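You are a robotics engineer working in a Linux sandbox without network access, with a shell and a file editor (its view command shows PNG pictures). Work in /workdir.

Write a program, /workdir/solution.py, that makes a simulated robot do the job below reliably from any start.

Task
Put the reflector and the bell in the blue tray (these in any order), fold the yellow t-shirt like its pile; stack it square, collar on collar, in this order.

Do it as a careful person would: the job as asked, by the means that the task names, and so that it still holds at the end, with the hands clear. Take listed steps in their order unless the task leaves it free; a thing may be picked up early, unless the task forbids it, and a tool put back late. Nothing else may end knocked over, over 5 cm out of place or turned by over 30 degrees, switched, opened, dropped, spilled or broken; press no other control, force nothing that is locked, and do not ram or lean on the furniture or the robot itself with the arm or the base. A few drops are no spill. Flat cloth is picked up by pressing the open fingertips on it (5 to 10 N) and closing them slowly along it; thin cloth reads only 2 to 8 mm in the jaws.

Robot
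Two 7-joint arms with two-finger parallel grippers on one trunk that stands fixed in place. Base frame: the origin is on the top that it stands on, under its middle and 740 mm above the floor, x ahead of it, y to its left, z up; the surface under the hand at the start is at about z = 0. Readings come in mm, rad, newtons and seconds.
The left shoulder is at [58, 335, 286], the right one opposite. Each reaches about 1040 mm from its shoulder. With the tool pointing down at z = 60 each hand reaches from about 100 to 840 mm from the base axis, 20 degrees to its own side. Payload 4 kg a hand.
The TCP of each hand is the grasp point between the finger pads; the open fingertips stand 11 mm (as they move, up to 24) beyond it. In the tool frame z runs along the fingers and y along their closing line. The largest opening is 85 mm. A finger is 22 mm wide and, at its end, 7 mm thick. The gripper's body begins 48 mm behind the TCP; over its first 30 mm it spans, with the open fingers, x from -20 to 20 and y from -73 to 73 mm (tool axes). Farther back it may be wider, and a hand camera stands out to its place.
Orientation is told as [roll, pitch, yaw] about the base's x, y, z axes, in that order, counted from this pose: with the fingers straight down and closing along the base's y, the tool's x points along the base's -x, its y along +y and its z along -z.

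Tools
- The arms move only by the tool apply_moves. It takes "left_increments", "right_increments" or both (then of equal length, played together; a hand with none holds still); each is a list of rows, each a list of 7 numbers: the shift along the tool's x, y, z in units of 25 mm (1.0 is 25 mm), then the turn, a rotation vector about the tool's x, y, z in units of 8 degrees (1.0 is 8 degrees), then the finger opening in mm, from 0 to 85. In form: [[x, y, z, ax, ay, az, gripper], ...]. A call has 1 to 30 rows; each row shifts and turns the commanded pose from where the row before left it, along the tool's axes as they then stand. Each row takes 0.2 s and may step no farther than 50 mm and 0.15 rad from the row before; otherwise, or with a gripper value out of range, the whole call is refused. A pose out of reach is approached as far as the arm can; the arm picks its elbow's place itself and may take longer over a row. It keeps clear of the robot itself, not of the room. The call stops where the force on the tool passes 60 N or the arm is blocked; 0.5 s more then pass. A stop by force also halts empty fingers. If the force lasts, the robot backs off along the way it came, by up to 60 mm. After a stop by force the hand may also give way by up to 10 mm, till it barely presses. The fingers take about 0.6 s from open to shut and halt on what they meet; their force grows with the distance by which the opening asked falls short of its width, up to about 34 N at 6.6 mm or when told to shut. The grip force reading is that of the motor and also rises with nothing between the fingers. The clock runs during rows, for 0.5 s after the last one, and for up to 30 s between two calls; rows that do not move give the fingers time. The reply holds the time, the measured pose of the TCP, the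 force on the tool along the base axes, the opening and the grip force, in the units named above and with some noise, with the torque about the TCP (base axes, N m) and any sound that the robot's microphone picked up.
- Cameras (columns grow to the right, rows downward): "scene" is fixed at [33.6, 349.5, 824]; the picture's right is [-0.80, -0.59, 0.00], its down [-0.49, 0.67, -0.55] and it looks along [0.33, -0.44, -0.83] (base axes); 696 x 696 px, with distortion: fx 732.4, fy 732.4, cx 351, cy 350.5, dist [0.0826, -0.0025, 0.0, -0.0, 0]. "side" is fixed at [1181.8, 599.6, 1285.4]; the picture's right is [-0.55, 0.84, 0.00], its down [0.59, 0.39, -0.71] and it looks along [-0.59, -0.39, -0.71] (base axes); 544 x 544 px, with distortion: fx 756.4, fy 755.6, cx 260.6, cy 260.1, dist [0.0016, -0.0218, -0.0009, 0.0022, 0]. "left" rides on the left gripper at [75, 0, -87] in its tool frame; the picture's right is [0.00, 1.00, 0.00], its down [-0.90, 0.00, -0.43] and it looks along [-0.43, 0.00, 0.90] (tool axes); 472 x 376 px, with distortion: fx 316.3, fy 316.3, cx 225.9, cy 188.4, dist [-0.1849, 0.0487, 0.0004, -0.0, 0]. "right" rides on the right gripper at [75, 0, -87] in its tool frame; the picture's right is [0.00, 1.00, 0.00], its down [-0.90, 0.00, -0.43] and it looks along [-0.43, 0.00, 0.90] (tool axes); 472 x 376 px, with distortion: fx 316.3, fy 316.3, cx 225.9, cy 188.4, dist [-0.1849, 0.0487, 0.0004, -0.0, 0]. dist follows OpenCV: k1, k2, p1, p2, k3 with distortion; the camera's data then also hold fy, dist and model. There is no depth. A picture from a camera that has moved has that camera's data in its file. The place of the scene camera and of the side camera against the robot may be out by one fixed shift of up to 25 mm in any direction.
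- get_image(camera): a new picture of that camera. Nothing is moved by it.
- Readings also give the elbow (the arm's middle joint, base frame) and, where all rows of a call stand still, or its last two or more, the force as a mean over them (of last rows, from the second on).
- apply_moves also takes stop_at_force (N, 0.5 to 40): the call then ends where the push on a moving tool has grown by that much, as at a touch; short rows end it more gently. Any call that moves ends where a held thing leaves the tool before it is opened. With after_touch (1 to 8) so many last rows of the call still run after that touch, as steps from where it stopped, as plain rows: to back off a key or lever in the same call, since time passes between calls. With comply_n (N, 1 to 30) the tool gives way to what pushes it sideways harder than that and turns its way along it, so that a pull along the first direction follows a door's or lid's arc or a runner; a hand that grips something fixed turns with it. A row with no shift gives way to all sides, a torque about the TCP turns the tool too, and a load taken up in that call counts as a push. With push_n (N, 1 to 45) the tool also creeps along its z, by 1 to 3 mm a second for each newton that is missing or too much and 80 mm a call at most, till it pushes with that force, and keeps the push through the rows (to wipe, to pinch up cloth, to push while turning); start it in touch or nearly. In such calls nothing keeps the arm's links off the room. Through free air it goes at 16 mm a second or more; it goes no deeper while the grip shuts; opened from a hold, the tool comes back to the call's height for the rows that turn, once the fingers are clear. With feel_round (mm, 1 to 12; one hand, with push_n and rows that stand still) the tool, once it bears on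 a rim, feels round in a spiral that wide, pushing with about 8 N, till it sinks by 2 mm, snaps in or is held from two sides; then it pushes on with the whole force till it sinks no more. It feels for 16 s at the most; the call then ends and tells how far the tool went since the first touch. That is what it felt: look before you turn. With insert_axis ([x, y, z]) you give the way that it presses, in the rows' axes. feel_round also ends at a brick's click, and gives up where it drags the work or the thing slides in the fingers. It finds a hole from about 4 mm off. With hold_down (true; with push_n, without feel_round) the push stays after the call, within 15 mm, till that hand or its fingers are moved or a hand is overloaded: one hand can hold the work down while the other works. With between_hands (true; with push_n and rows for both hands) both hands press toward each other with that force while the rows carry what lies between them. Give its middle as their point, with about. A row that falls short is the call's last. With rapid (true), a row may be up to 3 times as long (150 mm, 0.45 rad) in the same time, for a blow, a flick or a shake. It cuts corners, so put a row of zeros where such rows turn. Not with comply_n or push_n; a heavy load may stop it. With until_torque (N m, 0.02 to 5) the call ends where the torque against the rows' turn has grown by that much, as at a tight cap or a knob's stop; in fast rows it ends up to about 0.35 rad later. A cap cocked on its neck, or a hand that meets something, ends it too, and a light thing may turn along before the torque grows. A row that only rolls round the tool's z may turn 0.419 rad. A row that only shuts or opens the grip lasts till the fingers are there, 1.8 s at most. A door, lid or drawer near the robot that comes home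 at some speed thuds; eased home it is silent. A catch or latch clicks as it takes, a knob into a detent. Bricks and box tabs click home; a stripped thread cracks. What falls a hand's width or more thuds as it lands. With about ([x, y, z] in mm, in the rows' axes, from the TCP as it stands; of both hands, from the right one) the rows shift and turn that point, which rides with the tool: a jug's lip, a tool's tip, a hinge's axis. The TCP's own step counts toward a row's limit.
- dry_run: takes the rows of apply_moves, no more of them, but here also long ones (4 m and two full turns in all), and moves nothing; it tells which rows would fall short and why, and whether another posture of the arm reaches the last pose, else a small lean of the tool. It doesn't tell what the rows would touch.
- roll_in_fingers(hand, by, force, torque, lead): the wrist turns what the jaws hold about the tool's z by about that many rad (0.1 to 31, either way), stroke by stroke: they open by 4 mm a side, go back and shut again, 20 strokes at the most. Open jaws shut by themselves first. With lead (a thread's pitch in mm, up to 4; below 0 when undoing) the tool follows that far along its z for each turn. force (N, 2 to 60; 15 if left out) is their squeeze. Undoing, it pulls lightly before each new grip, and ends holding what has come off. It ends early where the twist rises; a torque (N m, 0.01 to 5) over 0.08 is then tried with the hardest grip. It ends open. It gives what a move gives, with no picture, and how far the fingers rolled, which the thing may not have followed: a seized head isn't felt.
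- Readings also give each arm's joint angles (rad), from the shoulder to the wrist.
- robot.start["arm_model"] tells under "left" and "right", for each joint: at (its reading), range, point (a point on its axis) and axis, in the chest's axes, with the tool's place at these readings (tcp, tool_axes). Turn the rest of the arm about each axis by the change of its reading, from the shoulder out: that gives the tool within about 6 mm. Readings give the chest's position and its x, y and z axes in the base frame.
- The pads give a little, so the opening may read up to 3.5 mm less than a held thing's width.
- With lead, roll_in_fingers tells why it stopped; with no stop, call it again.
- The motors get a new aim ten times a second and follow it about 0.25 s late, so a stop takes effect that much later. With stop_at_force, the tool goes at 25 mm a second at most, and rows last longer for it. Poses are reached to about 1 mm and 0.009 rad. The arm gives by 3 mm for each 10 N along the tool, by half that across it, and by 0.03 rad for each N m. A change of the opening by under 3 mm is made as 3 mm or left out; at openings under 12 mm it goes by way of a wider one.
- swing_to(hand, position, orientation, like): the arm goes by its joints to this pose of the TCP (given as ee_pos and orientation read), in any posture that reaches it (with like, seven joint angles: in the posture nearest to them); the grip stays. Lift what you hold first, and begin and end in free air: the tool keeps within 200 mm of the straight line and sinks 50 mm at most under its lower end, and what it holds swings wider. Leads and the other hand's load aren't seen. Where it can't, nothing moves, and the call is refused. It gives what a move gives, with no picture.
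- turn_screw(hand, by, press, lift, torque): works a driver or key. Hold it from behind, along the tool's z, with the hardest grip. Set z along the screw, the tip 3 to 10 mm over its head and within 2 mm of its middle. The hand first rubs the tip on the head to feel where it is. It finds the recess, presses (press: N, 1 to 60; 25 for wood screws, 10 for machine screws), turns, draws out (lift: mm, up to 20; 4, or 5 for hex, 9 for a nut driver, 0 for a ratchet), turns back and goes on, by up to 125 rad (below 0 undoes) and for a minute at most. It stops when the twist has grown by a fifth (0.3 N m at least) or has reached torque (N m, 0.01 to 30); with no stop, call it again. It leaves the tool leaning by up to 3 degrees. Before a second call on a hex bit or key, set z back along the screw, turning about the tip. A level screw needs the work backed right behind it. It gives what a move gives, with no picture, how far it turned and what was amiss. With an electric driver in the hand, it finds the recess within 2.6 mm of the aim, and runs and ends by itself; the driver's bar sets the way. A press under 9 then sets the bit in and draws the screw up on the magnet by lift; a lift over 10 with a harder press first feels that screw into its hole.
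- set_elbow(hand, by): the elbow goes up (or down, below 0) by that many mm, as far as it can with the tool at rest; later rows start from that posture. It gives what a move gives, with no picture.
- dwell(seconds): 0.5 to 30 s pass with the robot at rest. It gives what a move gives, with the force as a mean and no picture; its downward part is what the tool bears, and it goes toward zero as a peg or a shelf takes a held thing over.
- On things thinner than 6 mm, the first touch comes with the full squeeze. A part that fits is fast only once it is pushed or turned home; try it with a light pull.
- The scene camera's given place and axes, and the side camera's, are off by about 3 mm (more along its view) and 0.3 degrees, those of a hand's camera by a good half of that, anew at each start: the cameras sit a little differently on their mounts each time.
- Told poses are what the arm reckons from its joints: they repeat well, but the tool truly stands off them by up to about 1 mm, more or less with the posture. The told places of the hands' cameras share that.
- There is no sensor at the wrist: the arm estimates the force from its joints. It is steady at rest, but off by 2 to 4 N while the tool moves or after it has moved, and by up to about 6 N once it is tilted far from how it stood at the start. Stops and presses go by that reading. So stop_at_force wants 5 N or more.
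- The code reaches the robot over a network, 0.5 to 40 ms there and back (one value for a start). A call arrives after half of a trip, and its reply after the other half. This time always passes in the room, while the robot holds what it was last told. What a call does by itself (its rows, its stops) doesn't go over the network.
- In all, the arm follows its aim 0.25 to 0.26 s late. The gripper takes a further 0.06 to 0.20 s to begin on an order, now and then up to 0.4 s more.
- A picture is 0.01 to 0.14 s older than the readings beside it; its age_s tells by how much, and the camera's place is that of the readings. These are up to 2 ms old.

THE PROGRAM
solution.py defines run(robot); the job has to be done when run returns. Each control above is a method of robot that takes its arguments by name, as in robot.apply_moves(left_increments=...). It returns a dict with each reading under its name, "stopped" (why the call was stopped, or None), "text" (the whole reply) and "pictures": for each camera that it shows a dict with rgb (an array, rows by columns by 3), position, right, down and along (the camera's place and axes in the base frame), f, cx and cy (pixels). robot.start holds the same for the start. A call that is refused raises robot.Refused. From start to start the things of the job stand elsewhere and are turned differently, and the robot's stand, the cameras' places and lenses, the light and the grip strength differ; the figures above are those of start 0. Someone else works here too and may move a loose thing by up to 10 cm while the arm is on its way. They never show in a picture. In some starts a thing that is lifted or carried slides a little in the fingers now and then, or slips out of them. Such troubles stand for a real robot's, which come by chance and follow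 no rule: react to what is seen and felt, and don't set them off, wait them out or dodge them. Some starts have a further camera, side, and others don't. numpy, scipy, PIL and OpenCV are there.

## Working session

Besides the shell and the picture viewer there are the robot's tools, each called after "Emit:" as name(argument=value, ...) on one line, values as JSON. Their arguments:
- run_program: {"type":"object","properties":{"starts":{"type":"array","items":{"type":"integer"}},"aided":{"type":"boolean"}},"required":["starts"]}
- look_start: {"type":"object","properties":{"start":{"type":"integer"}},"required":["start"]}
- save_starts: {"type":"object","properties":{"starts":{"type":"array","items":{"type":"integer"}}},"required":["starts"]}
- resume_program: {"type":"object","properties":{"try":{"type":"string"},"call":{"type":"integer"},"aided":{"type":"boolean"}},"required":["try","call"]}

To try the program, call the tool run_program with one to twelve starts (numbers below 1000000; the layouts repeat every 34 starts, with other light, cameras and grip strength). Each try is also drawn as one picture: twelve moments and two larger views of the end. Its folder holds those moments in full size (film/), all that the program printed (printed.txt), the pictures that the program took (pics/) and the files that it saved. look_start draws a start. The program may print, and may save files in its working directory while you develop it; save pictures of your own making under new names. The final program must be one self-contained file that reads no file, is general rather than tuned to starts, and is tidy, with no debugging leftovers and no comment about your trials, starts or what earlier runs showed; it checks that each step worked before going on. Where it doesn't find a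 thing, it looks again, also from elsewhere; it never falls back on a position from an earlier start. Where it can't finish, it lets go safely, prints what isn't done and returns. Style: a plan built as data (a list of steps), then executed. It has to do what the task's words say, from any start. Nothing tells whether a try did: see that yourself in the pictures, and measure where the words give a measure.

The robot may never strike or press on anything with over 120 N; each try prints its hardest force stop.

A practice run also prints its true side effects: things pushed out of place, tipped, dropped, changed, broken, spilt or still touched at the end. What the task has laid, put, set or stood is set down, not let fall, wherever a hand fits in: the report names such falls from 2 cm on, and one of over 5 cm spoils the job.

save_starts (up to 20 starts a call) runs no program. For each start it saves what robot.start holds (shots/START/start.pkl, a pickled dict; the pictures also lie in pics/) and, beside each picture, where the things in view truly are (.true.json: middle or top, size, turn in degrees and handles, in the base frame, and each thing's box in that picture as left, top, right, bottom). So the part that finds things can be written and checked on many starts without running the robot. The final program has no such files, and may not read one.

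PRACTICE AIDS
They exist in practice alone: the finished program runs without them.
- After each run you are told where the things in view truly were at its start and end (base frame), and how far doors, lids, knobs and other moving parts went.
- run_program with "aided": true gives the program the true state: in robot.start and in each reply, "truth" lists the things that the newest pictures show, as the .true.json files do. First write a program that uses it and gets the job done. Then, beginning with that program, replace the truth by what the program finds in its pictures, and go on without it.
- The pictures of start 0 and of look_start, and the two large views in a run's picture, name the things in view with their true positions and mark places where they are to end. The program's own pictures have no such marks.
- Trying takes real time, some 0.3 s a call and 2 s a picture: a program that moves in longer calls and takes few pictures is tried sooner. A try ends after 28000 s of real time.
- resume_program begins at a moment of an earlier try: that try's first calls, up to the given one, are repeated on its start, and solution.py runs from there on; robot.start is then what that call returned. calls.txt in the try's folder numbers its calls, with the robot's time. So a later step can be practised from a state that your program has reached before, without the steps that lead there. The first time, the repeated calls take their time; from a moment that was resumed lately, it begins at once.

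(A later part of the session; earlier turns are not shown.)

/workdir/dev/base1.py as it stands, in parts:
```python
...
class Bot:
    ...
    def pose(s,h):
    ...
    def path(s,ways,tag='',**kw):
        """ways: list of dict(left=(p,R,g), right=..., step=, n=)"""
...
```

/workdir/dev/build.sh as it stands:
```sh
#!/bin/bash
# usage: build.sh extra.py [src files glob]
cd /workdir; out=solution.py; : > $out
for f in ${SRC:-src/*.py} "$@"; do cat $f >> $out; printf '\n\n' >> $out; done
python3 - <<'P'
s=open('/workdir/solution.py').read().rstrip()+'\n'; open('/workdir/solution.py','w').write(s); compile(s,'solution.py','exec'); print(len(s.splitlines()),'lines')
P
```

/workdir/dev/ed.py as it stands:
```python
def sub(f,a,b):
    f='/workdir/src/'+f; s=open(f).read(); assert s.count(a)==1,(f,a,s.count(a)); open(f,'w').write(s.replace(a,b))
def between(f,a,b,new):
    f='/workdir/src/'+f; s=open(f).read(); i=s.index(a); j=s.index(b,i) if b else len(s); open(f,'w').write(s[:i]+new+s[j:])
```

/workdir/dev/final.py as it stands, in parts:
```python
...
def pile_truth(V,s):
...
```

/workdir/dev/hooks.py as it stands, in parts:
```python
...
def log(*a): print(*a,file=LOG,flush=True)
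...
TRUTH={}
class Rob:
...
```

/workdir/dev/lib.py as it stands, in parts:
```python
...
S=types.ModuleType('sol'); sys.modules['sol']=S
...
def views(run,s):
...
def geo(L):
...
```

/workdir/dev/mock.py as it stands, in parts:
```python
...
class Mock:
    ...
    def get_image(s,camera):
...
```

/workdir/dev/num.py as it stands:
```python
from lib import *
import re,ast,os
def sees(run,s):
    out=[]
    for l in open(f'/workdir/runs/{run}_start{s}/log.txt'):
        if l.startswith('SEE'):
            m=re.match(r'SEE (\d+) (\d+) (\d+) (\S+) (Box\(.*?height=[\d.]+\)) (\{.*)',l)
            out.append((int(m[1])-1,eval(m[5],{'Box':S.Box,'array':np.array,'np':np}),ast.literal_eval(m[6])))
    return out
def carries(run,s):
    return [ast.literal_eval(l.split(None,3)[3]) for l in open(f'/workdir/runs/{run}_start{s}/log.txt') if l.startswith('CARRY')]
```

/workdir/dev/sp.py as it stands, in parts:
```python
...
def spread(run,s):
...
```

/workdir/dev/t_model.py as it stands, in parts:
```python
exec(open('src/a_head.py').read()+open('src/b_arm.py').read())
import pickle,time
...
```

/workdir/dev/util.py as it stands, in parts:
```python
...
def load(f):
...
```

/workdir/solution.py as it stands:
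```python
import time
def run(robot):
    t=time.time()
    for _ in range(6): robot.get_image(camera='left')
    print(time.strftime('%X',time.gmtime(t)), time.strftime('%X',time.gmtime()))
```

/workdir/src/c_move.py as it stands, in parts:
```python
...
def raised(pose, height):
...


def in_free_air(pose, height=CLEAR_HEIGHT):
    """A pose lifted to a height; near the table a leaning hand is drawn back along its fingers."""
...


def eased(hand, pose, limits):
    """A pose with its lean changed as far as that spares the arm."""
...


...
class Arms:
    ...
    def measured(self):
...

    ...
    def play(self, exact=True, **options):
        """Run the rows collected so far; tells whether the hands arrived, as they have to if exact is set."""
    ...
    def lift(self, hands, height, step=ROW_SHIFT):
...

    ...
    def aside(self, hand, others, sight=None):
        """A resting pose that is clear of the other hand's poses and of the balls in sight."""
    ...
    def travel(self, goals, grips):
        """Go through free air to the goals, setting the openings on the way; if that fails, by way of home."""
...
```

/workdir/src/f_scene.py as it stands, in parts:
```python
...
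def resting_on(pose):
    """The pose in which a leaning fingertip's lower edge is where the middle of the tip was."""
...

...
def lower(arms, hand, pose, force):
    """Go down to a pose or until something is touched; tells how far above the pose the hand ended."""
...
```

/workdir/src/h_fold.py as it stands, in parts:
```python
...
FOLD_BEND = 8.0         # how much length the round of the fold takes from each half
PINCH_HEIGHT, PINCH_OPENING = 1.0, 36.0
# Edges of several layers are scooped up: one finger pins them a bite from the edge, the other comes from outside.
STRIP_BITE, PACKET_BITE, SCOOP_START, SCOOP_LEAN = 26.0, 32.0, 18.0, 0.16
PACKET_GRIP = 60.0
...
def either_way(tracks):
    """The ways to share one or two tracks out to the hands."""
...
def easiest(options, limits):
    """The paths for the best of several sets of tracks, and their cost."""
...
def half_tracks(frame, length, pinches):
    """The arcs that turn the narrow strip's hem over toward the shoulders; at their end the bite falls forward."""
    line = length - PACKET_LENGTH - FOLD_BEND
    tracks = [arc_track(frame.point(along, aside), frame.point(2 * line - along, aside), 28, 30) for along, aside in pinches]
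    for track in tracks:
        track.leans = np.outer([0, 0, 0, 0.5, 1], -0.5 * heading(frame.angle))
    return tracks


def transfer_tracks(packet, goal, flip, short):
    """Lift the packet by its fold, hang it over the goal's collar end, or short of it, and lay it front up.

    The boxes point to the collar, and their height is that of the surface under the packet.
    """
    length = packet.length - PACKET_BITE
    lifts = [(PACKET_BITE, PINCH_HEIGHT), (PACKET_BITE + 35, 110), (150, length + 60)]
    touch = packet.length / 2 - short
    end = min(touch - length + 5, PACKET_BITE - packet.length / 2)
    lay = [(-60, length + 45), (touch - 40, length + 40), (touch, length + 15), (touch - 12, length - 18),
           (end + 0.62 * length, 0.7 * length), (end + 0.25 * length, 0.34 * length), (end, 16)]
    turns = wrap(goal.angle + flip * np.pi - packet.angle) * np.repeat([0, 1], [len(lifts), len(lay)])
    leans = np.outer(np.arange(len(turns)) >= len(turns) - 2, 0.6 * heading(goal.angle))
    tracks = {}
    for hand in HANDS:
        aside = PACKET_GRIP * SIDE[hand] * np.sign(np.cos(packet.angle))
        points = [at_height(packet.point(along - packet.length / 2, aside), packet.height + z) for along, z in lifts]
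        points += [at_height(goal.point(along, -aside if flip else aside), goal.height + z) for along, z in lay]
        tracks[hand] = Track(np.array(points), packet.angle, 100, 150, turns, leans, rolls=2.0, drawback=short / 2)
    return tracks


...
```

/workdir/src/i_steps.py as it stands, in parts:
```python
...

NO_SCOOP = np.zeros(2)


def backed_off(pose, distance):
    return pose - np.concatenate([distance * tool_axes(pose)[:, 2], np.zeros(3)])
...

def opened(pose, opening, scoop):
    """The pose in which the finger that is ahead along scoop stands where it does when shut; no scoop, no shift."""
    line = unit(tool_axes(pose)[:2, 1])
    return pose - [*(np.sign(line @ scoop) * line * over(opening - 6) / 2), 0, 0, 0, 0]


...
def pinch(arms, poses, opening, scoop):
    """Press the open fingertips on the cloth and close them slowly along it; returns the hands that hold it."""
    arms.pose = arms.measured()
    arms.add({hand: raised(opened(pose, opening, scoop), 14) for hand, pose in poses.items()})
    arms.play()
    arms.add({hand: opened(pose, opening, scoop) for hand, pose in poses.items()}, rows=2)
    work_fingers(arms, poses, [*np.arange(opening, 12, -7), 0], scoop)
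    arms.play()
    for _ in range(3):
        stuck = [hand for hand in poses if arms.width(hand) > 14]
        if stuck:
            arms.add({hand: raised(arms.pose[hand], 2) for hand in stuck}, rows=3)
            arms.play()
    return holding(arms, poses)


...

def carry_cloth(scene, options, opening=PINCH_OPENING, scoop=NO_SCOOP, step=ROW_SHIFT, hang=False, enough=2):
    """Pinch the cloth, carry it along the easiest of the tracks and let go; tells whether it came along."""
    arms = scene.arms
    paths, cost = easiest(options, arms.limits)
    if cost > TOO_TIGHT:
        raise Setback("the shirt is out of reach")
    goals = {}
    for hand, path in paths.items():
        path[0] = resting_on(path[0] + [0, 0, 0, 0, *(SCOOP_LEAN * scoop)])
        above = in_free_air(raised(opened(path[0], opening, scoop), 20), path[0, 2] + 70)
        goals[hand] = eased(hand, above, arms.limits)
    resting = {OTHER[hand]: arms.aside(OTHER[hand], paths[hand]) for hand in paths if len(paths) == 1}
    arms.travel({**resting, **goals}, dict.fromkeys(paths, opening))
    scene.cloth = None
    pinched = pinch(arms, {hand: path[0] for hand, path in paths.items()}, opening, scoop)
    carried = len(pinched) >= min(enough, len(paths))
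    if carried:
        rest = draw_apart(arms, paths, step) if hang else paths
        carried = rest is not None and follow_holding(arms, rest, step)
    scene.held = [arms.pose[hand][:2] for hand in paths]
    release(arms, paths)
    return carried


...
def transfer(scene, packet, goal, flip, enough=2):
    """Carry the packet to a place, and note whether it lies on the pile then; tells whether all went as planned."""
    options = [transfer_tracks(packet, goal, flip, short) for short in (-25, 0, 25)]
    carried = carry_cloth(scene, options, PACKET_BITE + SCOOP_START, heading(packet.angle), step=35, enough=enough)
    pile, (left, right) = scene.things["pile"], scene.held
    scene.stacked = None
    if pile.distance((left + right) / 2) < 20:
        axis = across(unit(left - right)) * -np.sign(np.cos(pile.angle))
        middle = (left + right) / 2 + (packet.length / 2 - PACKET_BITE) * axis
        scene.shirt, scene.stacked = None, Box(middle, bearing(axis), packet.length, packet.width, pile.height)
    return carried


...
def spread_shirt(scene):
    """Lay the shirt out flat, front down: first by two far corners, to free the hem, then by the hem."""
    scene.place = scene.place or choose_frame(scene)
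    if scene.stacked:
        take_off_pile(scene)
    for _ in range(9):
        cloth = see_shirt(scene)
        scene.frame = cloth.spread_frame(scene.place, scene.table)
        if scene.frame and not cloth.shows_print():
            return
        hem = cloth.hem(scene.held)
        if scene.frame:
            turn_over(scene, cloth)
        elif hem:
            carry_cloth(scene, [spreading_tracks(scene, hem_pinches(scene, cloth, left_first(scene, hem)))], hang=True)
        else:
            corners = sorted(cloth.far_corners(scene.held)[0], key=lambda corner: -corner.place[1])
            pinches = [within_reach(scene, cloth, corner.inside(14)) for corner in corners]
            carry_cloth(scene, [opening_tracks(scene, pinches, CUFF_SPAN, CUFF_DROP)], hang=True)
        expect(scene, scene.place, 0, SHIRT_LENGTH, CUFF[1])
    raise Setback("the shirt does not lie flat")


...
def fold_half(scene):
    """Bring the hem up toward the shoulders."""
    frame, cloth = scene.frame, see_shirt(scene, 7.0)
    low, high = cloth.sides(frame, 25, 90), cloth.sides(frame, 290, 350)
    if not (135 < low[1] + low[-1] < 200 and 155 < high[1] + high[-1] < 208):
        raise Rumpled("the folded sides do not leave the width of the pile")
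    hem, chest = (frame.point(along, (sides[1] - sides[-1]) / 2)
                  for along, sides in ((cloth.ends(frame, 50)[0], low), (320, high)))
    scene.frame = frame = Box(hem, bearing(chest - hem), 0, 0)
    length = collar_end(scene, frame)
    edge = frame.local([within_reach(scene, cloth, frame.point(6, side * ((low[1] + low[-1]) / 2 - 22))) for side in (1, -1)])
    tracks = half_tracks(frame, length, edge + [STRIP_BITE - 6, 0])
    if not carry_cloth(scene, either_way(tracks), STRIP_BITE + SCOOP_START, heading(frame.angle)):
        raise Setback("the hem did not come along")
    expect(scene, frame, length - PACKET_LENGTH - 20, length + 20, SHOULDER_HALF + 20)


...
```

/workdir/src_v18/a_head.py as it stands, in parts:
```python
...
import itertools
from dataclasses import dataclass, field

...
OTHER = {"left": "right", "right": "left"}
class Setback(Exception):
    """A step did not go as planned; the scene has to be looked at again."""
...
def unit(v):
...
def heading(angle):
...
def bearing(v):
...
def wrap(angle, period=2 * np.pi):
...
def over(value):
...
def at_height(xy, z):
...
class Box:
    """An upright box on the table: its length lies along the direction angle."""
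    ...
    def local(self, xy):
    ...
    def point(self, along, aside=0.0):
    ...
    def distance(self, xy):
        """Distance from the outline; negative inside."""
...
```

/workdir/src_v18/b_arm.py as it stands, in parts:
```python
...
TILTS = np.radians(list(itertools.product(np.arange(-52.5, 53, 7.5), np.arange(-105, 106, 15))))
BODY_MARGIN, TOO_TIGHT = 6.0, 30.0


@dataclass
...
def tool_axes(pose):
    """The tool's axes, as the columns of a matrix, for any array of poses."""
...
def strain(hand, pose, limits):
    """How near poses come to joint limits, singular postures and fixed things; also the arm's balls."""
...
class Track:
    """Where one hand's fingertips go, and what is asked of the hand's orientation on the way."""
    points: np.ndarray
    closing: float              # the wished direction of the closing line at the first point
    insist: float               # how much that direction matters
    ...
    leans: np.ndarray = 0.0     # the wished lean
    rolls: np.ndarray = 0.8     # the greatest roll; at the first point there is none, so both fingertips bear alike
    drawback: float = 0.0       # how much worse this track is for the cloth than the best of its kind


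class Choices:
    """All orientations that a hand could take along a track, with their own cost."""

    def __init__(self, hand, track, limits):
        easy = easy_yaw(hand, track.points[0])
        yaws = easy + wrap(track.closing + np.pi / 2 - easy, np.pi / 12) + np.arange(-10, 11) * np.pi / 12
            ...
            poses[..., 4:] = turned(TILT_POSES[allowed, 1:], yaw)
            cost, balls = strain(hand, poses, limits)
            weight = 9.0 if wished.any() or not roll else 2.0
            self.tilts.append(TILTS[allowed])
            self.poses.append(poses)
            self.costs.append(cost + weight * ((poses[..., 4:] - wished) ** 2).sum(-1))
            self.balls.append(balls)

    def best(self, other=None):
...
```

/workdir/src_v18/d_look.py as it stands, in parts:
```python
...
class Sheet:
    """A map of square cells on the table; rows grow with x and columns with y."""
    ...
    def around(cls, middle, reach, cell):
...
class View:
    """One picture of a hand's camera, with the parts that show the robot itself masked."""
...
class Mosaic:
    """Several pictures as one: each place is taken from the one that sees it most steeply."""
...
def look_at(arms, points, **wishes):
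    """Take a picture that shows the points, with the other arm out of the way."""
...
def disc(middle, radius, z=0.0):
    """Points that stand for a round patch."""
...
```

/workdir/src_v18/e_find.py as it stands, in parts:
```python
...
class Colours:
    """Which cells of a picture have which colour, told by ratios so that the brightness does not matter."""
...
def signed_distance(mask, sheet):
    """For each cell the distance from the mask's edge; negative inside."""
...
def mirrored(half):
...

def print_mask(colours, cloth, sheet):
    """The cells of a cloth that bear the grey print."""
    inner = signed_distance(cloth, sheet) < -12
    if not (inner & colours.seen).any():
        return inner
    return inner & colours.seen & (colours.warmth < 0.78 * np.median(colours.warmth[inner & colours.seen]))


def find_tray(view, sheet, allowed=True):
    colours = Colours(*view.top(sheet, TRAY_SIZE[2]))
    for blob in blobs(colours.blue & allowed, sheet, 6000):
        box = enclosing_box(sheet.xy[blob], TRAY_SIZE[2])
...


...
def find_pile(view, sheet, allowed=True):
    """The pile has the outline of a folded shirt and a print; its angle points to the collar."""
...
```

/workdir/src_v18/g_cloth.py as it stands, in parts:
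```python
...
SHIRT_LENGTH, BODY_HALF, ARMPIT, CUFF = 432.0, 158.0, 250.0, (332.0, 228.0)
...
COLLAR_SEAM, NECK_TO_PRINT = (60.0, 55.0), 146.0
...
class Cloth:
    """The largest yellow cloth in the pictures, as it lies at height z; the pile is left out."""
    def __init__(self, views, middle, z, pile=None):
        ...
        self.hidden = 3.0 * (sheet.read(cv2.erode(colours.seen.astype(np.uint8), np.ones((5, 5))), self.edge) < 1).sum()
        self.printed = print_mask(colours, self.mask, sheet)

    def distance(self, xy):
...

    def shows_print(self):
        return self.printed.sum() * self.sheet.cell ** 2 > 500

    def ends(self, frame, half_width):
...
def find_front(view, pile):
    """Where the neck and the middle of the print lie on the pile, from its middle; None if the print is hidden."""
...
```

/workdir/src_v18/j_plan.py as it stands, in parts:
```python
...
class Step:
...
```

```bash
cd /workdir/dev; export OMP_NUM_THREADS=1; cat > pr3.py <<'E'
from num import *
D=pickle.load(open('/tmp/spread.pkl','rb')); P={'272:41','280:40','280:42','312:29','312:38','312:39','312:51','312:54','317:24','323:45','323:48','326:41'}
R=[]
for run,s,k,d,m in D:
    v=S.View.__new__(S.View); v.__dict__.update(d); c=S.Cloth([v],np.array(m),5.); co=c.colours; T=d['truth']['yellow t-shirt']
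    h=(np.array(T['own_corners'][0])+T['own_corners'][1])[:2]/2; f=S.Box(h,S.bearing(np.array(T['neck'][:2])-h),0,0)
    n=int(40/2)|1
    dk=S.ndimage.median_filter(co.light,n)-co.light; gr=S.ndimage.median_filter(co.warmth,n)-co.warmth
    dk2=cv2.GaussianBlur(co.light,(0,0),8)-co.light; gr2=cv2.GaussianBlur(co.warmth,(0,0),8)-co.warmth
    inner=(c.distances<-12)&co.seen&(S.Box(f.point(290),f.angle,170,170).distance(c.sheet.xy)<0)
    R.append((f'{s}:{k}' in P,f'{s}:{k}',[int((inner&(dk>a)&(gr>b)).sum()*4) for a,b in ((.05,.05),(.06,.06),(.06,.08),(.08,.08))]+[int((inner&(dk2>a)&(gr2>b)).sum()*4) for a,b in ((.05,.05),(.06,.06),(.06,.08),(.08,.08))]))
for p in (True,False):
    A=np.array([r[2] for r in R if r[0]==p]); print(p,A.min(0) if p else A.max(0),np.median(A,0))
print([r[1:] for r in R if not r[0] and r[2][1]>60])
E
python3 pr3.py
```

```text
True [504 388 276 260 416 348 236 232] [3270. 2996. 2684. 2526. 2886. 2626. 2382. 2172.]
False [460 344 168  76 428 292 100  36] [0. 0. 0. 0. 0. 0. 0. 0.]
[('308:35', [132, 68, 4, 4, 132, 72, 8, 4]), ('312:33', [460, 344, 168, 76, 428, 292, 100, 36])]
```

```bash
cd /workdir/dev; export OMP_NUM_THREADS=1; cat > /tmp/e3.py <<'E'
import sys; sys.path.insert(0,'/workdir/dev')
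from ed import *
between('e_find.py','def print_mask','def find_tray','''def print_mask(colours, cloth, sheet):
    """The cells of a cloth that bear the print: they are both darker and greyer than the cloth round them."""
    inner = (signed_distance(cloth, sheet) < -12) & colours.seen
    weight = inner.astype(np.float32)
    near = np.maximum(cv2.GaussianBlur(weight, (0, 0), 16 / sheet.cell), 1e-6)
    dark, grey = (cv2.GaussianBlur(layer * weight, (0, 0), 16 / sheet.cell) / near - layer > 0.08
                  for layer in (colours.light, colours.warmth))
    return inner & dark & grey


''')
sub('g_cloth.py','''    def shows_print(self):
        return self.printed.sum() * self.sheet.cell ** 2 > 500
''','''    def shows_print(self, frame):
        chest = Box(frame.point(SHIRT_LENGTH - NECK_TO_PRINT), frame.angle, 170, 170).distance(self.sheet.xy) < 0
        return (print_mask(self.colours, self.mask, self.sheet) & chest).sum() * self.sheet.cell ** 2 > 120
''')
sub('g_cloth.py','''        self.printed = print_mask(colours, self.mask, sheet)
''','')
sub('i_steps.py','cloth.shows_print()','cloth.shows_print(scene.frame)')
E
python3 /tmp/e3.py; cat > tp.py <<'E'
# pile finder on all recorded views before the shirt was touched
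from num import *
from final import pile_truth
bad=n=0
for d in sorted(glob.glob('/workdir/runs/01[78]_start*')):
    run,s=os.path.basename(d).split('_start'); V=views(run,s); p=pile_truth(V[:8],s); out=[]
    for name,v,sh in [('M',S.Mosaic(V[:5]),S.Sheet((-250,-1150),(1050,1150),3.5)),('5',V[5],S.Sheet.around(p.middle,295,1.5))]:
        b=S.find_pile(v,sh,p.distance(sh.xy)<400)
        if b is None: out.append((name,None)); continue
        co=S.Colours(*v.top(sh,34.)); pm=S.print_mask(co,S.ndimage.binary_fill_holes(co.yellow)&(p.distance(sh.xy)<10),sh)
        out.append((name,p.local(b.middle).round().tolist(),round(np.degrees(S.wrap(b.angle-p.angle))),round(pm.sum()*sh.cell**2)))
    print(s,out)
E
python3 tp.py
```

```text
204 [('M', [2.0, 0.0], 3, 2107), ('5', [0.0, -1.0], 0, 2662)]
212 [('M', [-1.0, 3.0], 2, 2119), ('5', [2.0, 1.0], 1, 2675)]
215 [('M', [-6.0, 1.0], 0, 2389), ('5', [-3.0, 1.0], 0, 2680)]
217 [('M', [-1.0, -5.0], 0, 2082), ('5', [2.0, -1.0], 1, 2624)]
226 [('M', [-1.0, -5.0], 1, 2046), ('5', [-0.0, -0.0], 1, 2614)]
230 [('M', [-0.0, -1.0], 2, 2230), ('5', [2.0, 2.0], 1, 2500)]
239 [('M', [-1.0, 1.0], 2, 2315), ('5', [-2.0, -1.0], 1, 2716)]
240 [('M', [-2.0, -5.0], 0, 2266), ('5', [-9.0, -1.0], 0, 2810)]
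244 [('M', [-2.0, -1.0], 0, 2254), ('5', [0.0, 1.0], 0, 2758)]
257 [('M', [-2.0, -3.0], 0, 2119), ('5', [2.0, 2.0], 0, 2547)]
258 [('M', [-3.0, -4.0], 0, 2389), ('5', [-6.0, -1.0], 0, 2714)]
270 [('M', [-5.0, -2.0], 0, 2180), ('5', [-1.0, -3.0], 0, 2772)]
272 [('M', [2.0, -0.0], 2, 2168), ('5', [-1.0, 1.0], 1, 2538)]
279 [('M', [-2.0, 4.0], 2, 2242), ('5', [2.0, 2.0], 0, 2686)]
280 [('M', [-5.0, -9.0], -5, 2266), ('5', [-0.0, -1.0], 1, 2691)]
285 [('M', [-1.0, -5.0], 0, 1997), ('5', [-2.0, 3.0], 1, 2556)]
298 [('M', [-0.0, -1.0], 0, 2254), ('5', [1.0, -1.0], 1, 2538)]
304 [('M', [-1.0, 0.0], -1, 1886), ('5', [-2.0, -0.0], 0, 2596)]
308 [('M', [2.0, -5.0], -1, 2352), ('5', [1.0, 2.0], 0, 2612)]
312 [('M', [-1.0, 2.0], 0, 1556), ('5', [-1.0, -1.0], 0, 2182)]
317 [('M', [-3.0, -1.0], 0, 416), ('5', [0.0, -1.0], 1, 1692)]
323 [('M', [1.0, 1.0], 1, 2156), ('5', [2.0, -0.0], 1, 2558)]
326 [('M', [-4.0, -9.0], -3, 2193), ('5', [-5.0, -1.0], 0, 2844)]
328 [('M', [-2.0, -3.0], 0, 2315), ('5', [-3.0, 2.0], 1, 2702)]
```

```bash
cd /workdir/dev; export OMP_NUM_THREADS=1; cat > x7.py <<'E'
PACKET_BITE=(32.,44.)[VAR%2]
_see2=see_shirt
def see_shirt(scene,*a,**k): return scene.cloth or _see2(scene,*a,**k)
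_fh=follow_holding
def shirt(): T=TRUTH.get('yellow t-shirt',{}); return {k:T.get(k) for k in ('neck','own_corners','top_z')}
def follow_holding(arms,paths,step):
    n=len(next(iter(paths.values())))
    if step!=35 or n!=10 or 'truth' not in arms.robot.start: return _fh(arms,paths,step)
    a=0
    for b in (4,9):
        if not _fh(arms,{h:p[a:b+1] for h,p in paths.items()},step): log('LOSTAT',b); return False
        a=b
        if b==4: arms.robot.get_image(camera='scene')
        arms.robot.get_image(camera='left'); log('HANG',arms.robot.n,b,{**shirt(),**{h:np.round(arms.measured()[h],2).tolist() for h in HANDS}})
    return True
def inspect(scene):
    pile=scene.things['pile']
    views=[look_at(scene.arms,disc(pile.point(a,b),170),nearest=400) for a,b in ((90,80),(-90,-80))]
    fronts=[f for f in (find_front(v,pile) for v in views) if f]
    neck,chest=np.mean(fronts,0)-[(pile.length/2,0),(pile.length/2-NECK_TO_PRINT,0)] if fronts else np.zeros((2,2))
    log('INSPECT',len(VIEWS),np.round(neck),np.round(chest),shirt(),TRUTH.get('folded yellow t-shirt')); print('| neck',np.round(neck),'chest',np.round(chest),end=' ')
    return neck,chest
def nudge(scene,along,aside,shift,opening):
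    arms,pile=scene.arms,scene.things['pile']
    pts=np.array([at_height(pile.point(along,aside+s),pile.height+6) for s in (0,shift)])
    track=Track(pts,pile.angle if opening else pile.angle+np.pi/2,30 if opening else 3,1e3,np.array([0,shift/170]),rolls=0.)
    paths,cost=easiest([{h:track} for h in HANDS],arms.limits); (hand,path),=paths.items()
    log('NUDGE',arms.robot.n,cost,hand,shift,opening,path.round(2).tolist())
    arms.travel({hand:eased(hand,raised(path[0],75),arms.limits),OTHER[hand]:arms.aside(OTHER[hand],path)},{hand:opening})
    arms.add({hand:raised(path[0],35)}); arms.play()
    h=lower(arms,hand,path[0],5); log('LOWER',h)
    arms.add({hand:arms.pose[hand]},rows=3); arms.add({hand:raised(path[1],h)},step=6); arms.play(exact=False,push_n=4)
    arms.lift([hand],150,step=25)
def square_up(scene):
    neck,chest=inspect(scene)
    d=-np.sign(neck[1]+1e-6)*max(abs(neck[1]),18)
    nudge(scene,50,neck[1]*.7+np.sign(d)*52,d,(0.,50.)[VAR//2%2]); inspect(scene)
for st in PLAN:
    if st.action.__name__=='square_up': st.action=square_up
PLAN[-2:]=PLAN[-1:]
_co=carry_out
def carry_out(scene,step):
    f=step.action
    def g(*a):
        try: return f(*a)
        except Setback as e: print('SETBACK',f.__name__,e); log('SETBACK',type(e).__name__,e); raise
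    log('STEP',step.aim); return _co(scene,Step(step.aim,g,step.arguments,step.needs_shape))
_run=run
def run(robot):
    _run(Rob(robot)); log('END',len(VIEWS),TRUTH)
FRESH_STARTS=0; TRIES_PER_STEP=3
E
cat replay.py; cat mock.py | head -60; cd ..; dev/build.sh dev/hooks.py dev/x7.py
```

```text
# flow test: recorded cloth views, kinematic mock arms
from lib import *
import mock, os, time
run,s=sys.argv[1:3]; os.makedirs('/tmp/m_start'+s,exist_ok=True); os.chdir('/tmp/m_start'+s)
V=views(run,s); idx=[int(l.split()[1])-1 for l in open(f'/workdir/runs/{run}_start{s}/log.txt') if l.startswith('SEE')]
M=mock.load_solution(); rob=M.Rob(mock.Mock(int(s),M)); sc=M.Scene(rob); g=geo(int(s)%34)
sc.table=M.Box(**g.table.__dict__); sc.fixed=[M.Box(**b.__dict__) for b in g.fixed]
for k,b in g.things.items(): sc.note(k,M.Box(**b.__dict__))
it=iter(idx+idx[-1:])
def see(scene,z=4.):
    if scene.cloth: return scene.cloth
    v=V[next(it)]; c=M.Cloth([v],np.array(v.truth['yellow t-shirt']['centre'][:2]),z,scene.things['pile']); scene.cloth=c; scene.shirt=c.box
    M.look_at(scene.arms,M.disc(c.box.middle,250),nearest=400); print('\nsee',c.area,round(time.process_time())); return c
M.see_shirt=see; M.Scene.locate=lambda self,n: self.things[n]
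sc.arms.go_home()
M.spread_shirt(sc); M.fold_side(sc,1); M.fold_side(sc,-1); M.fold_half(sc); M.stack(sc)
import itertools; last=itertools.cycle(V[-2:]); sn=M.snap; M.snap=lambda *a: next(last)
try: M.square_up(sc)
except M.Setback as e: print(e)
M.snap=sn; M.take_off_pile(sc); print('time',sc.arms.reading['time'],time.process_time())
os.system('grep CARRY log.txt | cut -c1-220')
import sys, os, pickle, json, glob, copy, numpy as np, importlib.util, time
from scipy.spatial.transform import Rotation as Rot
D=np.diag([-1.,1,-1])
def load_solution(path='/workdir/solution.py'):
    sp=importlib.util.spec_from_file_location('sol',path); m=importlib.util.module_from_spec(sp); sys.modules['sol']=m; sp.loader.exec_module(m); return m
class Mock:
    class Refused(Exception): pass
    def __init__(s,start,S):
        s.S=S; s.start=pickle.load(open(f'/workdir/shots/{start%34}/start.pkl','rb'))
        s.truth=sum((json.load(open(f))['things'] for f in glob.glob(f'/workdir/shots/{start%34}/pics/*.true.json')),[])
        if not any(t['name'].startswith('folded') for t in s.truth): s.truth.append(dict(name='folded yellow t-shirt',centre=[300,450,31],size=[189,229,21],yaw=90))
        s.start['truth']=s.truth; s.r=dict(s.start); s.rows=0
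    def setp(s,h,p,R,rough):
        s.r[h+'_ee_pos']=list(np.round(p,1)); s.r[h+'_orientation']=list(Rot.from_matrix(R@D).as_euler('xyz'))
        s.r[h+'_joint angles']=list(rough)
        pose=s.S.pose_from_reading(h,s.r); j,_,b=s.S.posture(h,pose); s.r[h+'_joint angles']=list(j); s.r[h+'_elbow']=b[14]
    def swing_to(s,hand,position,orientation,like):
        s.r=dict(s.r); s.setp(hand,position,Rot.from_euler('xyz',orientation).as_matrix()@D,like); return s.r
    def apply_moves(s,**k):
        s.r=dict(s.r)
        for h in ('left','right'):
            rows=k.get(h+'_increments')
            if rows is None: continue
            assert 1<=len(rows)<=30; n=len(rows)
            p=np.array(s.r[h+'_ee_pos']); R=Rot.from_euler('xyz',s.r[h+'_orientation']).as_matrix()@D
            for r in rows:
                assert np.linalg.norm(r[:3])*25<=50 and np.radians(np.linalg.norm(r[3:6])*8)<=.15 and 0<=r[6]<=85,r
                p=p+R@np.array(r[:3])*25; R=R@Rot.from_rotvec(np.radians(np.array(r[3:6])*8)).as_matrix()
                s.setp(h,p,R,s.r[h+'_joint angles'])
            s.r[h+'_gripper_width']=max(r[6],3.0)
        s.r['time']+=n*.2+.5; s.r['text']=''; s.r['stopped']=None
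        return s.r
    def get_image(s,camera):
        return dict(pictures=s.start['pictures'],truth=s.truth)
if __name__=='__main__':
    os.makedirs('/tmp/m_start'+sys.argv[1],exist_ok=True); os.chdir('/tmp/m_start'+sys.argv[1])
    S=load_solution(); t=time.time(); S.run(Mock(int(sys.argv[1]),S)); print('cpu',time.time()-t)
1807 lines
```

```bash
cd /workdir/dev; export OMP_NUM_THREADS=1; sed -i 's/^M.snap=sn; M.take_off_pile(sc); print/print/' replay.py; time python3 replay.py 017 204 2>&1 | tail -30; grep NUDGE /tmp/m_start204/log.txt
```

```text
CARRY 5 1.4 {'left': [233.0, 288.0, 1.0, 131.0, -15.0, 17.0, 247.0, 318.0, 10.0, 93.0, -16.0, 14.0], 'right': [333.0, 87.0, 1.0, -244.0, -7.0, 13.0, 184.0, -36.0, 10.0, -282.0, -28.0, 13.0]}
CARRY 15 0.6 {'left': [479.0, 231.0, 1.0, 85.0, 1.0, 7.0, 203.0, 273.0, 10.0, 78.0, -28.0, 13.0], 'right': [456.0, -55.0, 1.0, -95.0, 0.0, -0.0, 150.0, -26.0, 10.0, -99.0, -16.0, -5.0]}
CARRY 22 0.5 {'left': [504.0, 313.0, 1.0, 171.0, -0.0, 0.0, 464.0, 58.0, 12.0, 171.0, -0.0, 0.0], 'right': [181.0, 286.0, 1.0, -204.0, -14.0, 6.0, 162.0, 164.0, 12.0, -204.0, -14.0, 6.0]}
CARRY 29 0.4 {'left': [131.0, -15.0, 1.0, 171.0, -15.0, 2.0, 151.0, 110.0, 12.0, 173.0, -13.0, 17.0], 'right': [464.0, -96.0, 1.0, -189.0, -0.0, 0.0, 493.0, 87.0, 12.0, -189.0, -0.0, 0.0]}
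CARRY 36 7.0 {'left': [168.0, 181.0, 1.0, 219.0, -29.0, -23.0, 516.0, 142.0, 28.0, 224.0, -38.0, -14.0], 'right': [155.0, 57.0, 1.0, -81.0, 1.0, -7.0, 502.0, 18.0, 28.0, -81.0, 1.0, -7.0]}
CARRY 44 5.4 {'left': [362.0, 157.0, 1.0, 249.0, -11.0, -28.0, 384.0, 485.0, 58.0, 226.0, -32.0, -10.0], 'right': [349.0, 38.0, 1.0, -111.0, 0.0, -0.0, 319.0, 384.0, 58.0, -138.0, -30.0, 33.0]}

see 32248.0 10
[3.0, 3.0] 
see 100296.0 12
[3.0, 3.0] 
see 144844.0 13
[3.0, 3.0] 
see 109412.0 16
[3.0, 3.0] 
see 75324.0 19
[3.0, 3.0] 
see 40396.0 21
[3.0, 3.0] | neck [16. -8.] chest [25. -7.] | neck [16. -8.] chest [25. -7.] time 147.89999999999995 24.687748957
NUDGE 55 0.6215973863174822 left 18.0 50.0 [[211.96, 469.68, 48.0, 4.14, -0.14, -0.22], [202.16, 454.58, 48.0, 4.24, -0.12, -0.23]]
real	0m25.603s
user	0m24.168s
sys	0m0.620s
```

```bash
cd /workdir/dev; export OMP_NUM_THREADS=1; cat > /tmp/e4.py <<'E'
import sys; sys.path.insert(0,'/workdir/dev')
from ed import *
f='b_arm.py'
sub(f,'''BODY_MARGIN, TOO_TIGHT = 6.0, 30.0
''','''BODY_MARGIN, TOO_TIGHT = 6.0, 30.0
SCOOP_LEAN = 0.16       # how much a hand leans to scoop up an edge, so that its outer finger runs along the table
''')
sub(f,'''    drawback: float = 0.0       # how much worse this track is for the cloth than the best of its kind
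''','''    drawback: float = 0.0       # how much worse this track is for the cloth than the best of its kind
    opening: float = 36.0       # of the fingers as they come down
    scoop: bool = False         # whether the finger that is ahead along the closing line stays, while the other moves

    @property
    def sweep(self):
        return self.scoop * heading(self.closing)
''')
sub(f,'''            cost, balls = strain(hand, poses, limits)
            weight = 9.0 if wished.any() or not roll else 2.0
''','''            weight = 9.0 if wished.any() or not roll else 2.0
            unwished = weight * ((poses[..., 4:] - wished) ** 2).sum(-1)
            sweep = track.sweep * (not self.poses)
            poses[..., 4:] += SCOOP_LEAN * sweep
            cost, balls = strain(hand, poses - [*(sweep * track.opening / 2), 0, 0, 0, 0], limits)
''')
sub(f,'''            self.costs.append(cost + weight * ((poses[..., 4:] - wished) ** 2).sum(-1))''','''            self.costs.append(cost + unwished)''')
f='h_fold.py'
sub(f,'''PINCH_HEIGHT, PINCH_OPENING = 1.0, 36.0
''','''PINCH_HEIGHT = 1.0
''')
sub(f,'''STRIP_BITE, PACKET_BITE, SCOOP_START, SCOOP_LEAN = 26.0, 32.0, 18.0, 0.16''','''STRIP_BITE, PACKET_BITE, SCOOP_START = 26.0, 32.0, 22.0''')
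sub(f,'''    for track in tracks:
        track.leans = np.outer([0, 0, 0, 0.5, 1], -0.5 * heading(frame.angle))
    return tracks
''','''    leans = np.outer([0, 0, 0, 0.5, 1], -0.5 * heading(frame.angle))
    return [replace(track, leans=leans, opening=STRIP_BITE + SCOOP_START, scoop=True) for track in tracks]
''')
sub(f,'''rolls=2.0, drawback=short / 2)''','''rolls=2.0, drawback=short / 2,
                             opening=PACKET_BITE + SCOOP_START, scoop=True)''')
sub('a_head.py','import dataclass, field','import dataclass, field, replace')
f='i_steps.py'
sub(f,'''NO_SCOOP = np.zeros(2)


''','')
between(f,'def opened(','    for _ in range(3):\n        stuck','''def opened(pose, opening, sweep):
    """The pose in which the finger that is ahead along the sweep stands where it does when shut."""
    line = unit(tool_axes(pose)[:2, 1])
    return pose - [*(np.sign(line @ sweep) * line * over(opening - 6) / 2), 0, 0, 0, 0]


def work_fingers(arms, poses, openings, sweep=(0.0, 0.0)):
    """Append rows that set the openings in turn; the hands sway by a hair, so that no row waits for the fingers."""
    for opening, sway in itertools.product(openings, (1.2, 0.0)):
        arms.add({hand: opened(pose, opening, sweep) + [*(sway * heading(pose[3])), 0, 0, 0, 0]
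                  for hand, pose in poses.items()}, dict.fromkeys(poses, float(opening)))


def pinch(arms, poses, opening, sweep):
    """Press the open fingertips on the cloth and close them slowly along it; returns the hands that hold it."""
    arms.pose = arms.measured()
    arms.add({hand: raised(opened(pose, opening, sweep), 14) for hand, pose in poses.items()})
    arms.play()
    arms.add({hand: opened(pose, opening, sweep) for hand, pose in poses.items()}, rows=2)
    work_fingers(arms, poses, [*np.arange(opening, 12, -7), 0], sweep)
    arms.play()
''')
between(f,'def carry_cloth','    carried = len(pinched)','''def carry_cloth(scene, options, step=ROW_SHIFT, hang=False, enough=2):
    """Pinch the cloth, carry it along the easiest of the tracks and let go; tells whether it came along."""
    arms, track = scene.arms, next(iter(options[0].values()))
    paths, cost = easiest(options, arms.limits)
    if cost > TOO_TIGHT:
        raise Setback("the shirt is out of reach")
    goals = {}
    for hand, path in paths.items():
        path[0] = resting_on(path[0])
        above = in_free_air(raised(opened(path[0], track.opening, track.sweep), 20), path[0, 2] + 70)
        goals[hand] = eased(hand, above, arms.limits)
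    resting = {OTHER[hand]: arms.aside(OTHER[hand], paths[hand]) for hand in paths if len(paths) == 1}
    arms.travel({**resting, **goals}, dict.fromkeys(paths, track.opening))
    scene.cloth = None
    pinched = pinch(arms, {hand: path[0] for hand, path in paths.items()}, track.opening, track.sweep)
''')
sub(f,'''options, PACKET_BITE + SCOOP_START, heading(packet.angle), step=35''','''options, step=35''')
sub(f,'''either_way(tracks), STRIP_BITE + SCOOP_START, heading(frame.angle)):''','''either_way(tracks)):''')
E
python3 /tmp/e4.py; cat > tt.py <<'E'
# feasibility of half fold and transfer in all layouts
from lib import *
F=pickle.load(open('frames.pkl','rb'))
mis=lambda p,a:[round(np.degrees(S.wrap(S.bearing(S.tool_axes(p[h][0])[:2,1])-a,np.pi))) for h in S.HANDS]
pit=lambda p:[np.degrees(np.arctan2(S.tool_axes(p[h])[[0,-1],2,0],-S.tool_axes(p[h])[[0,-1],2,2])).round().astype(int).tolist() for h in S.HANDS]
for L in range(34):
    sc=geo(L); f=S.Box(**F[L]); lim=sc.arms.limits; out=[str(f.middle.round())]
    p,c=S.easiest(S.either_way(S.half_tracks(f,425,S.mirrored([(26,60)]))),lim)
    out.append('half %.1f mis %s pitch %s'%(c,mis(p,f.angle),pit(p)))
    pk=S.Box(f.point(425-115),f.angle,230,176); pile=sc.things['pile']
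    p,c=S.easiest([S.transfer_tracks(pk,pile,True,s) for s in (-25,0,25)],lim)
    out.append('tr %.1f touch %.0f mis %s pitch %s'%(c,pile.local((p['left'][5,:2]+p['right'][5,:2])/2)[0]-115,mis(p,f.angle),pit(p)))
    print(L,' | '.join(out))
E
python3 tt.py
```

```text
0 [162. 126.] | half 8.5 mis [-43, 0] pitch [[-39, -45], [0, 0]] | tr 7.1 touch 25 mis [-13, -15] pitch [[-28, -30], [2, 0]]
1 [198. -42.] | half 8.5 mis [-16, 43] pitch [[-10, -8], [-39, -45]] | tr 7.0 touch 25 mis [30, 13] pitch [[-3, -8], [-28, -30]]
2 [90. 70.] | half 19.8 mis [-74, -75] pitch [[-44, -53], [-21, -30]] | tr 21.7 touch 0 mis [29, 27] pitch [[-10, -15], [-41, -53]]
3 [ 126. -294.] | half 10.6 mis [-59, 27] pitch [[-15, -23], [-41, -37]] | tr 4.9 touch 25 mis [16, 13] pitch [[10, 8], [-28, -30]]
4 [114.  84.] | half 16.0 mis [-74, -59] pitch [[-36, -45], [-15, -23]] | tr 21.1 touch 25 mis [-28, 0] pitch [[-26, -30], [0, 30]]
5 [150.  98.] | half 11.8 mis [-59, -30] pitch [[-37, -38], [-3, 0]] | tr 13.1 touch 25 mis [-28, 15] pitch [[-26, -30], [-2, 15]]
6 [ 138. -364.] | half 10.4 mis [-59, 13] pitch [[-30, -37], [-28, -30]] | tr 2.9 touch 25 mis [1, -2] pitch [[15, 15], [-30, -30]]
7 [222. 210.] | half 5.8 mis [-28, 15] pitch [[-33, -38], [-2, 0]] | tr 6.2 touch 25 mis [-13, -31] pitch [[-20, -23], [12, 8]]
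8 [150. -28.] | half 13.1 mis [59, 59] pitch [[-15, -23], [-30, -37]] | tr 14.0 touch 25 mis [15, 28] pitch [[-5, 0], [-33, -38]]
9 [138.  70.] | half 13.0 mis [-59, -60] pitch [[-30, -37], [-7, -15]] | tr 13.5 touch 25 mis [-28, -15] pitch [[-33, -37], [-5, 15]]
10 [198. 308.] | half 6.2 mis [-13, 45] pitch [[-28, -30], [-9, -15]] | tr 6.5 touch 25 mis [2, -31] pitch [[-23, -23], [20, 15]]
11 [ 162. -406.] | half 8.7 mis [-59, -2] pitch [[-30, -37], [-23, -23]] | tr 3.5 touch 25 mis [1, -2] pitch [[8, 8], [-30, -30]]
12 [ 138. -364.] | half 10.7 mis [-43, -3] pitch [[-31, -37], [-38, -30]] | tr 3.3 touch 25 mis [1, -2] pitch [[15, 15], [-23, -23]]
13 [114. 238.] | half 17.6 mis [-58, 75] pitch [[-45, -45], [6, 15]] | tr 17.9 touch -25 mis [-13, 15] pitch [[-28, -30], [5, 30]]
14 [186.  42.] | half 8.1 mis [-43, 16] pitch [[-39, -45], [-10, -8]] | tr 9.9 touch 25 mis [-12, 1] pitch [[-35, -37], [-8, 8]]
15 [114.  98.] | half 15.8 mis [-58, -59] pitch [[-45, -45], [-15, -23]] | tr 10.3 touch 25 mis [-28, -15] pitch [[-26, -30], [2, 0]]
16 [198. 280.] | half 6.7 mis [-12, -1] pitch [[-35, -38], [8, 8]] | tr 11.5 touch 25 mis [2, 29] pitch [[-23, -23], [10, 8]]
17 [150. 224.] | half 8.4 mis [-27, -45] pitch [[-41, -37], [-9, -15]] | tr 6.1 touch 25 mis [-13, -16] pitch [[-20, -23], [10, 8]]
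18 [150. 196.] | half 10.5 mis [-43, -45] pitch [[-39, -38], [-9, -15]] | tr 12.0 touch 25 mis [-13, -1] pitch [[-28, -30], [8, 30]]
19 [150.  70.] | half 11.2 mis [-59, 1] pitch [[-37, -45], [-8, 0]] | tr 18.4 touch 25 mis [-28, 28] pitch [[-26, -30], [-26, -30]]
20 [102. 112.] | half 26.0 mis [74, 60] pitch [[-29, 23], [7, 15]] | tr 22.3 touch 25 mis [-28, -30] pitch [[-26, -22], [5, 0]]
21 [114.  98.] | half 15.8 mis [-58, -59] pitch [[-45, -45], [-15, -23]] | tr 18.8 touch -0 mis [-28, 0] pitch [[-26, -30], [0, 30]]
22 [126. 294.] | half 10.6 mis [-27, 59] pitch [[-41, -37], [-15, -23]] | tr 16.5 touch 25 mis [-13, -31] pitch [[-20, -23], [20, 38]]
23 [198. 112.] | half 6.7 mis [-27, 0] pitch [[-41, -45], [0, 0]] | tr 9.3 touch 25 mis [-13, 30] pitch [[-28, -30], [5, 0]]
24 [90. 28.] | half 18.0 mis [75, 74] pitch [[-21, -30], [-36, -45]] | tr 12.6 touch 25 mis [29, 27] pitch [[-10, -15], [-41, -45]]
25 [198. 112.] | half 6.7 mis [-27, 0] pitch [[-41, -45], [0, 0]] | tr 8.2 touch 25 mis [-13, 15] pitch [[-28, -30], [-2, 0]]
26 [102. 112.] | half 26.0 mis [74, 60] pitch [[-29, 23], [7, 15]] | tr 31.4 touch -25 mis [-28, -15] pitch [[-33, -37], [2, 38]]
27 [150.  70.] | half 9.6 mis [-43, -15] pitch [[-39, -45], [-5, 0]] | tr 12.3 touch 25 mis [-28, 1] pitch [[-33, -37], [-8, 7]]
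28 [ 126. -294.] | half 10.6 mis [-59, 27] pitch [[-15, -23], [-41, -37]] | tr 3.6 touch 25 mis [1, -3] pitch [[8, 7], [-38, -38]]
29 [150. 252.] | half 9.3 mis [-27, -44] pitch [[-41, -45], [-16, -22]] | tr 13.3 touch 25 mis [-13, -1] pitch [[-28, -30], [8, 38]]
30 [150.  70.] | half 9.6 mis [-43, -15] pitch [[-39, -45], [-5, 0]] | tr 10.6 touch 25 mis [-28, 1] pitch [[-33, -38], [-8, 7]]
31 [150. 168.] | half 9.9 mis [-43, -45] pitch [[-39, -38], [-1, -7]] | tr 13.7 touch 25 mis [-12, 0] pitch [[-35, -38], [0, 30]]
32 [102. -42.] | half 17.5 mis [-59, -59] pitch [[-37, -45], [-22, -30]] | tr 13.6 touch 25 mis [-28, 1] pitch [[-33, -45], [-15, -15]]
33 [90. 28.] | half 18.1 mis [-59, -74] pitch [[-37, -45], [-29, -37]] | tr 20.8 touch 25 mis [-27, -15] pitch [[-41, -45], [-5, 0]]
```

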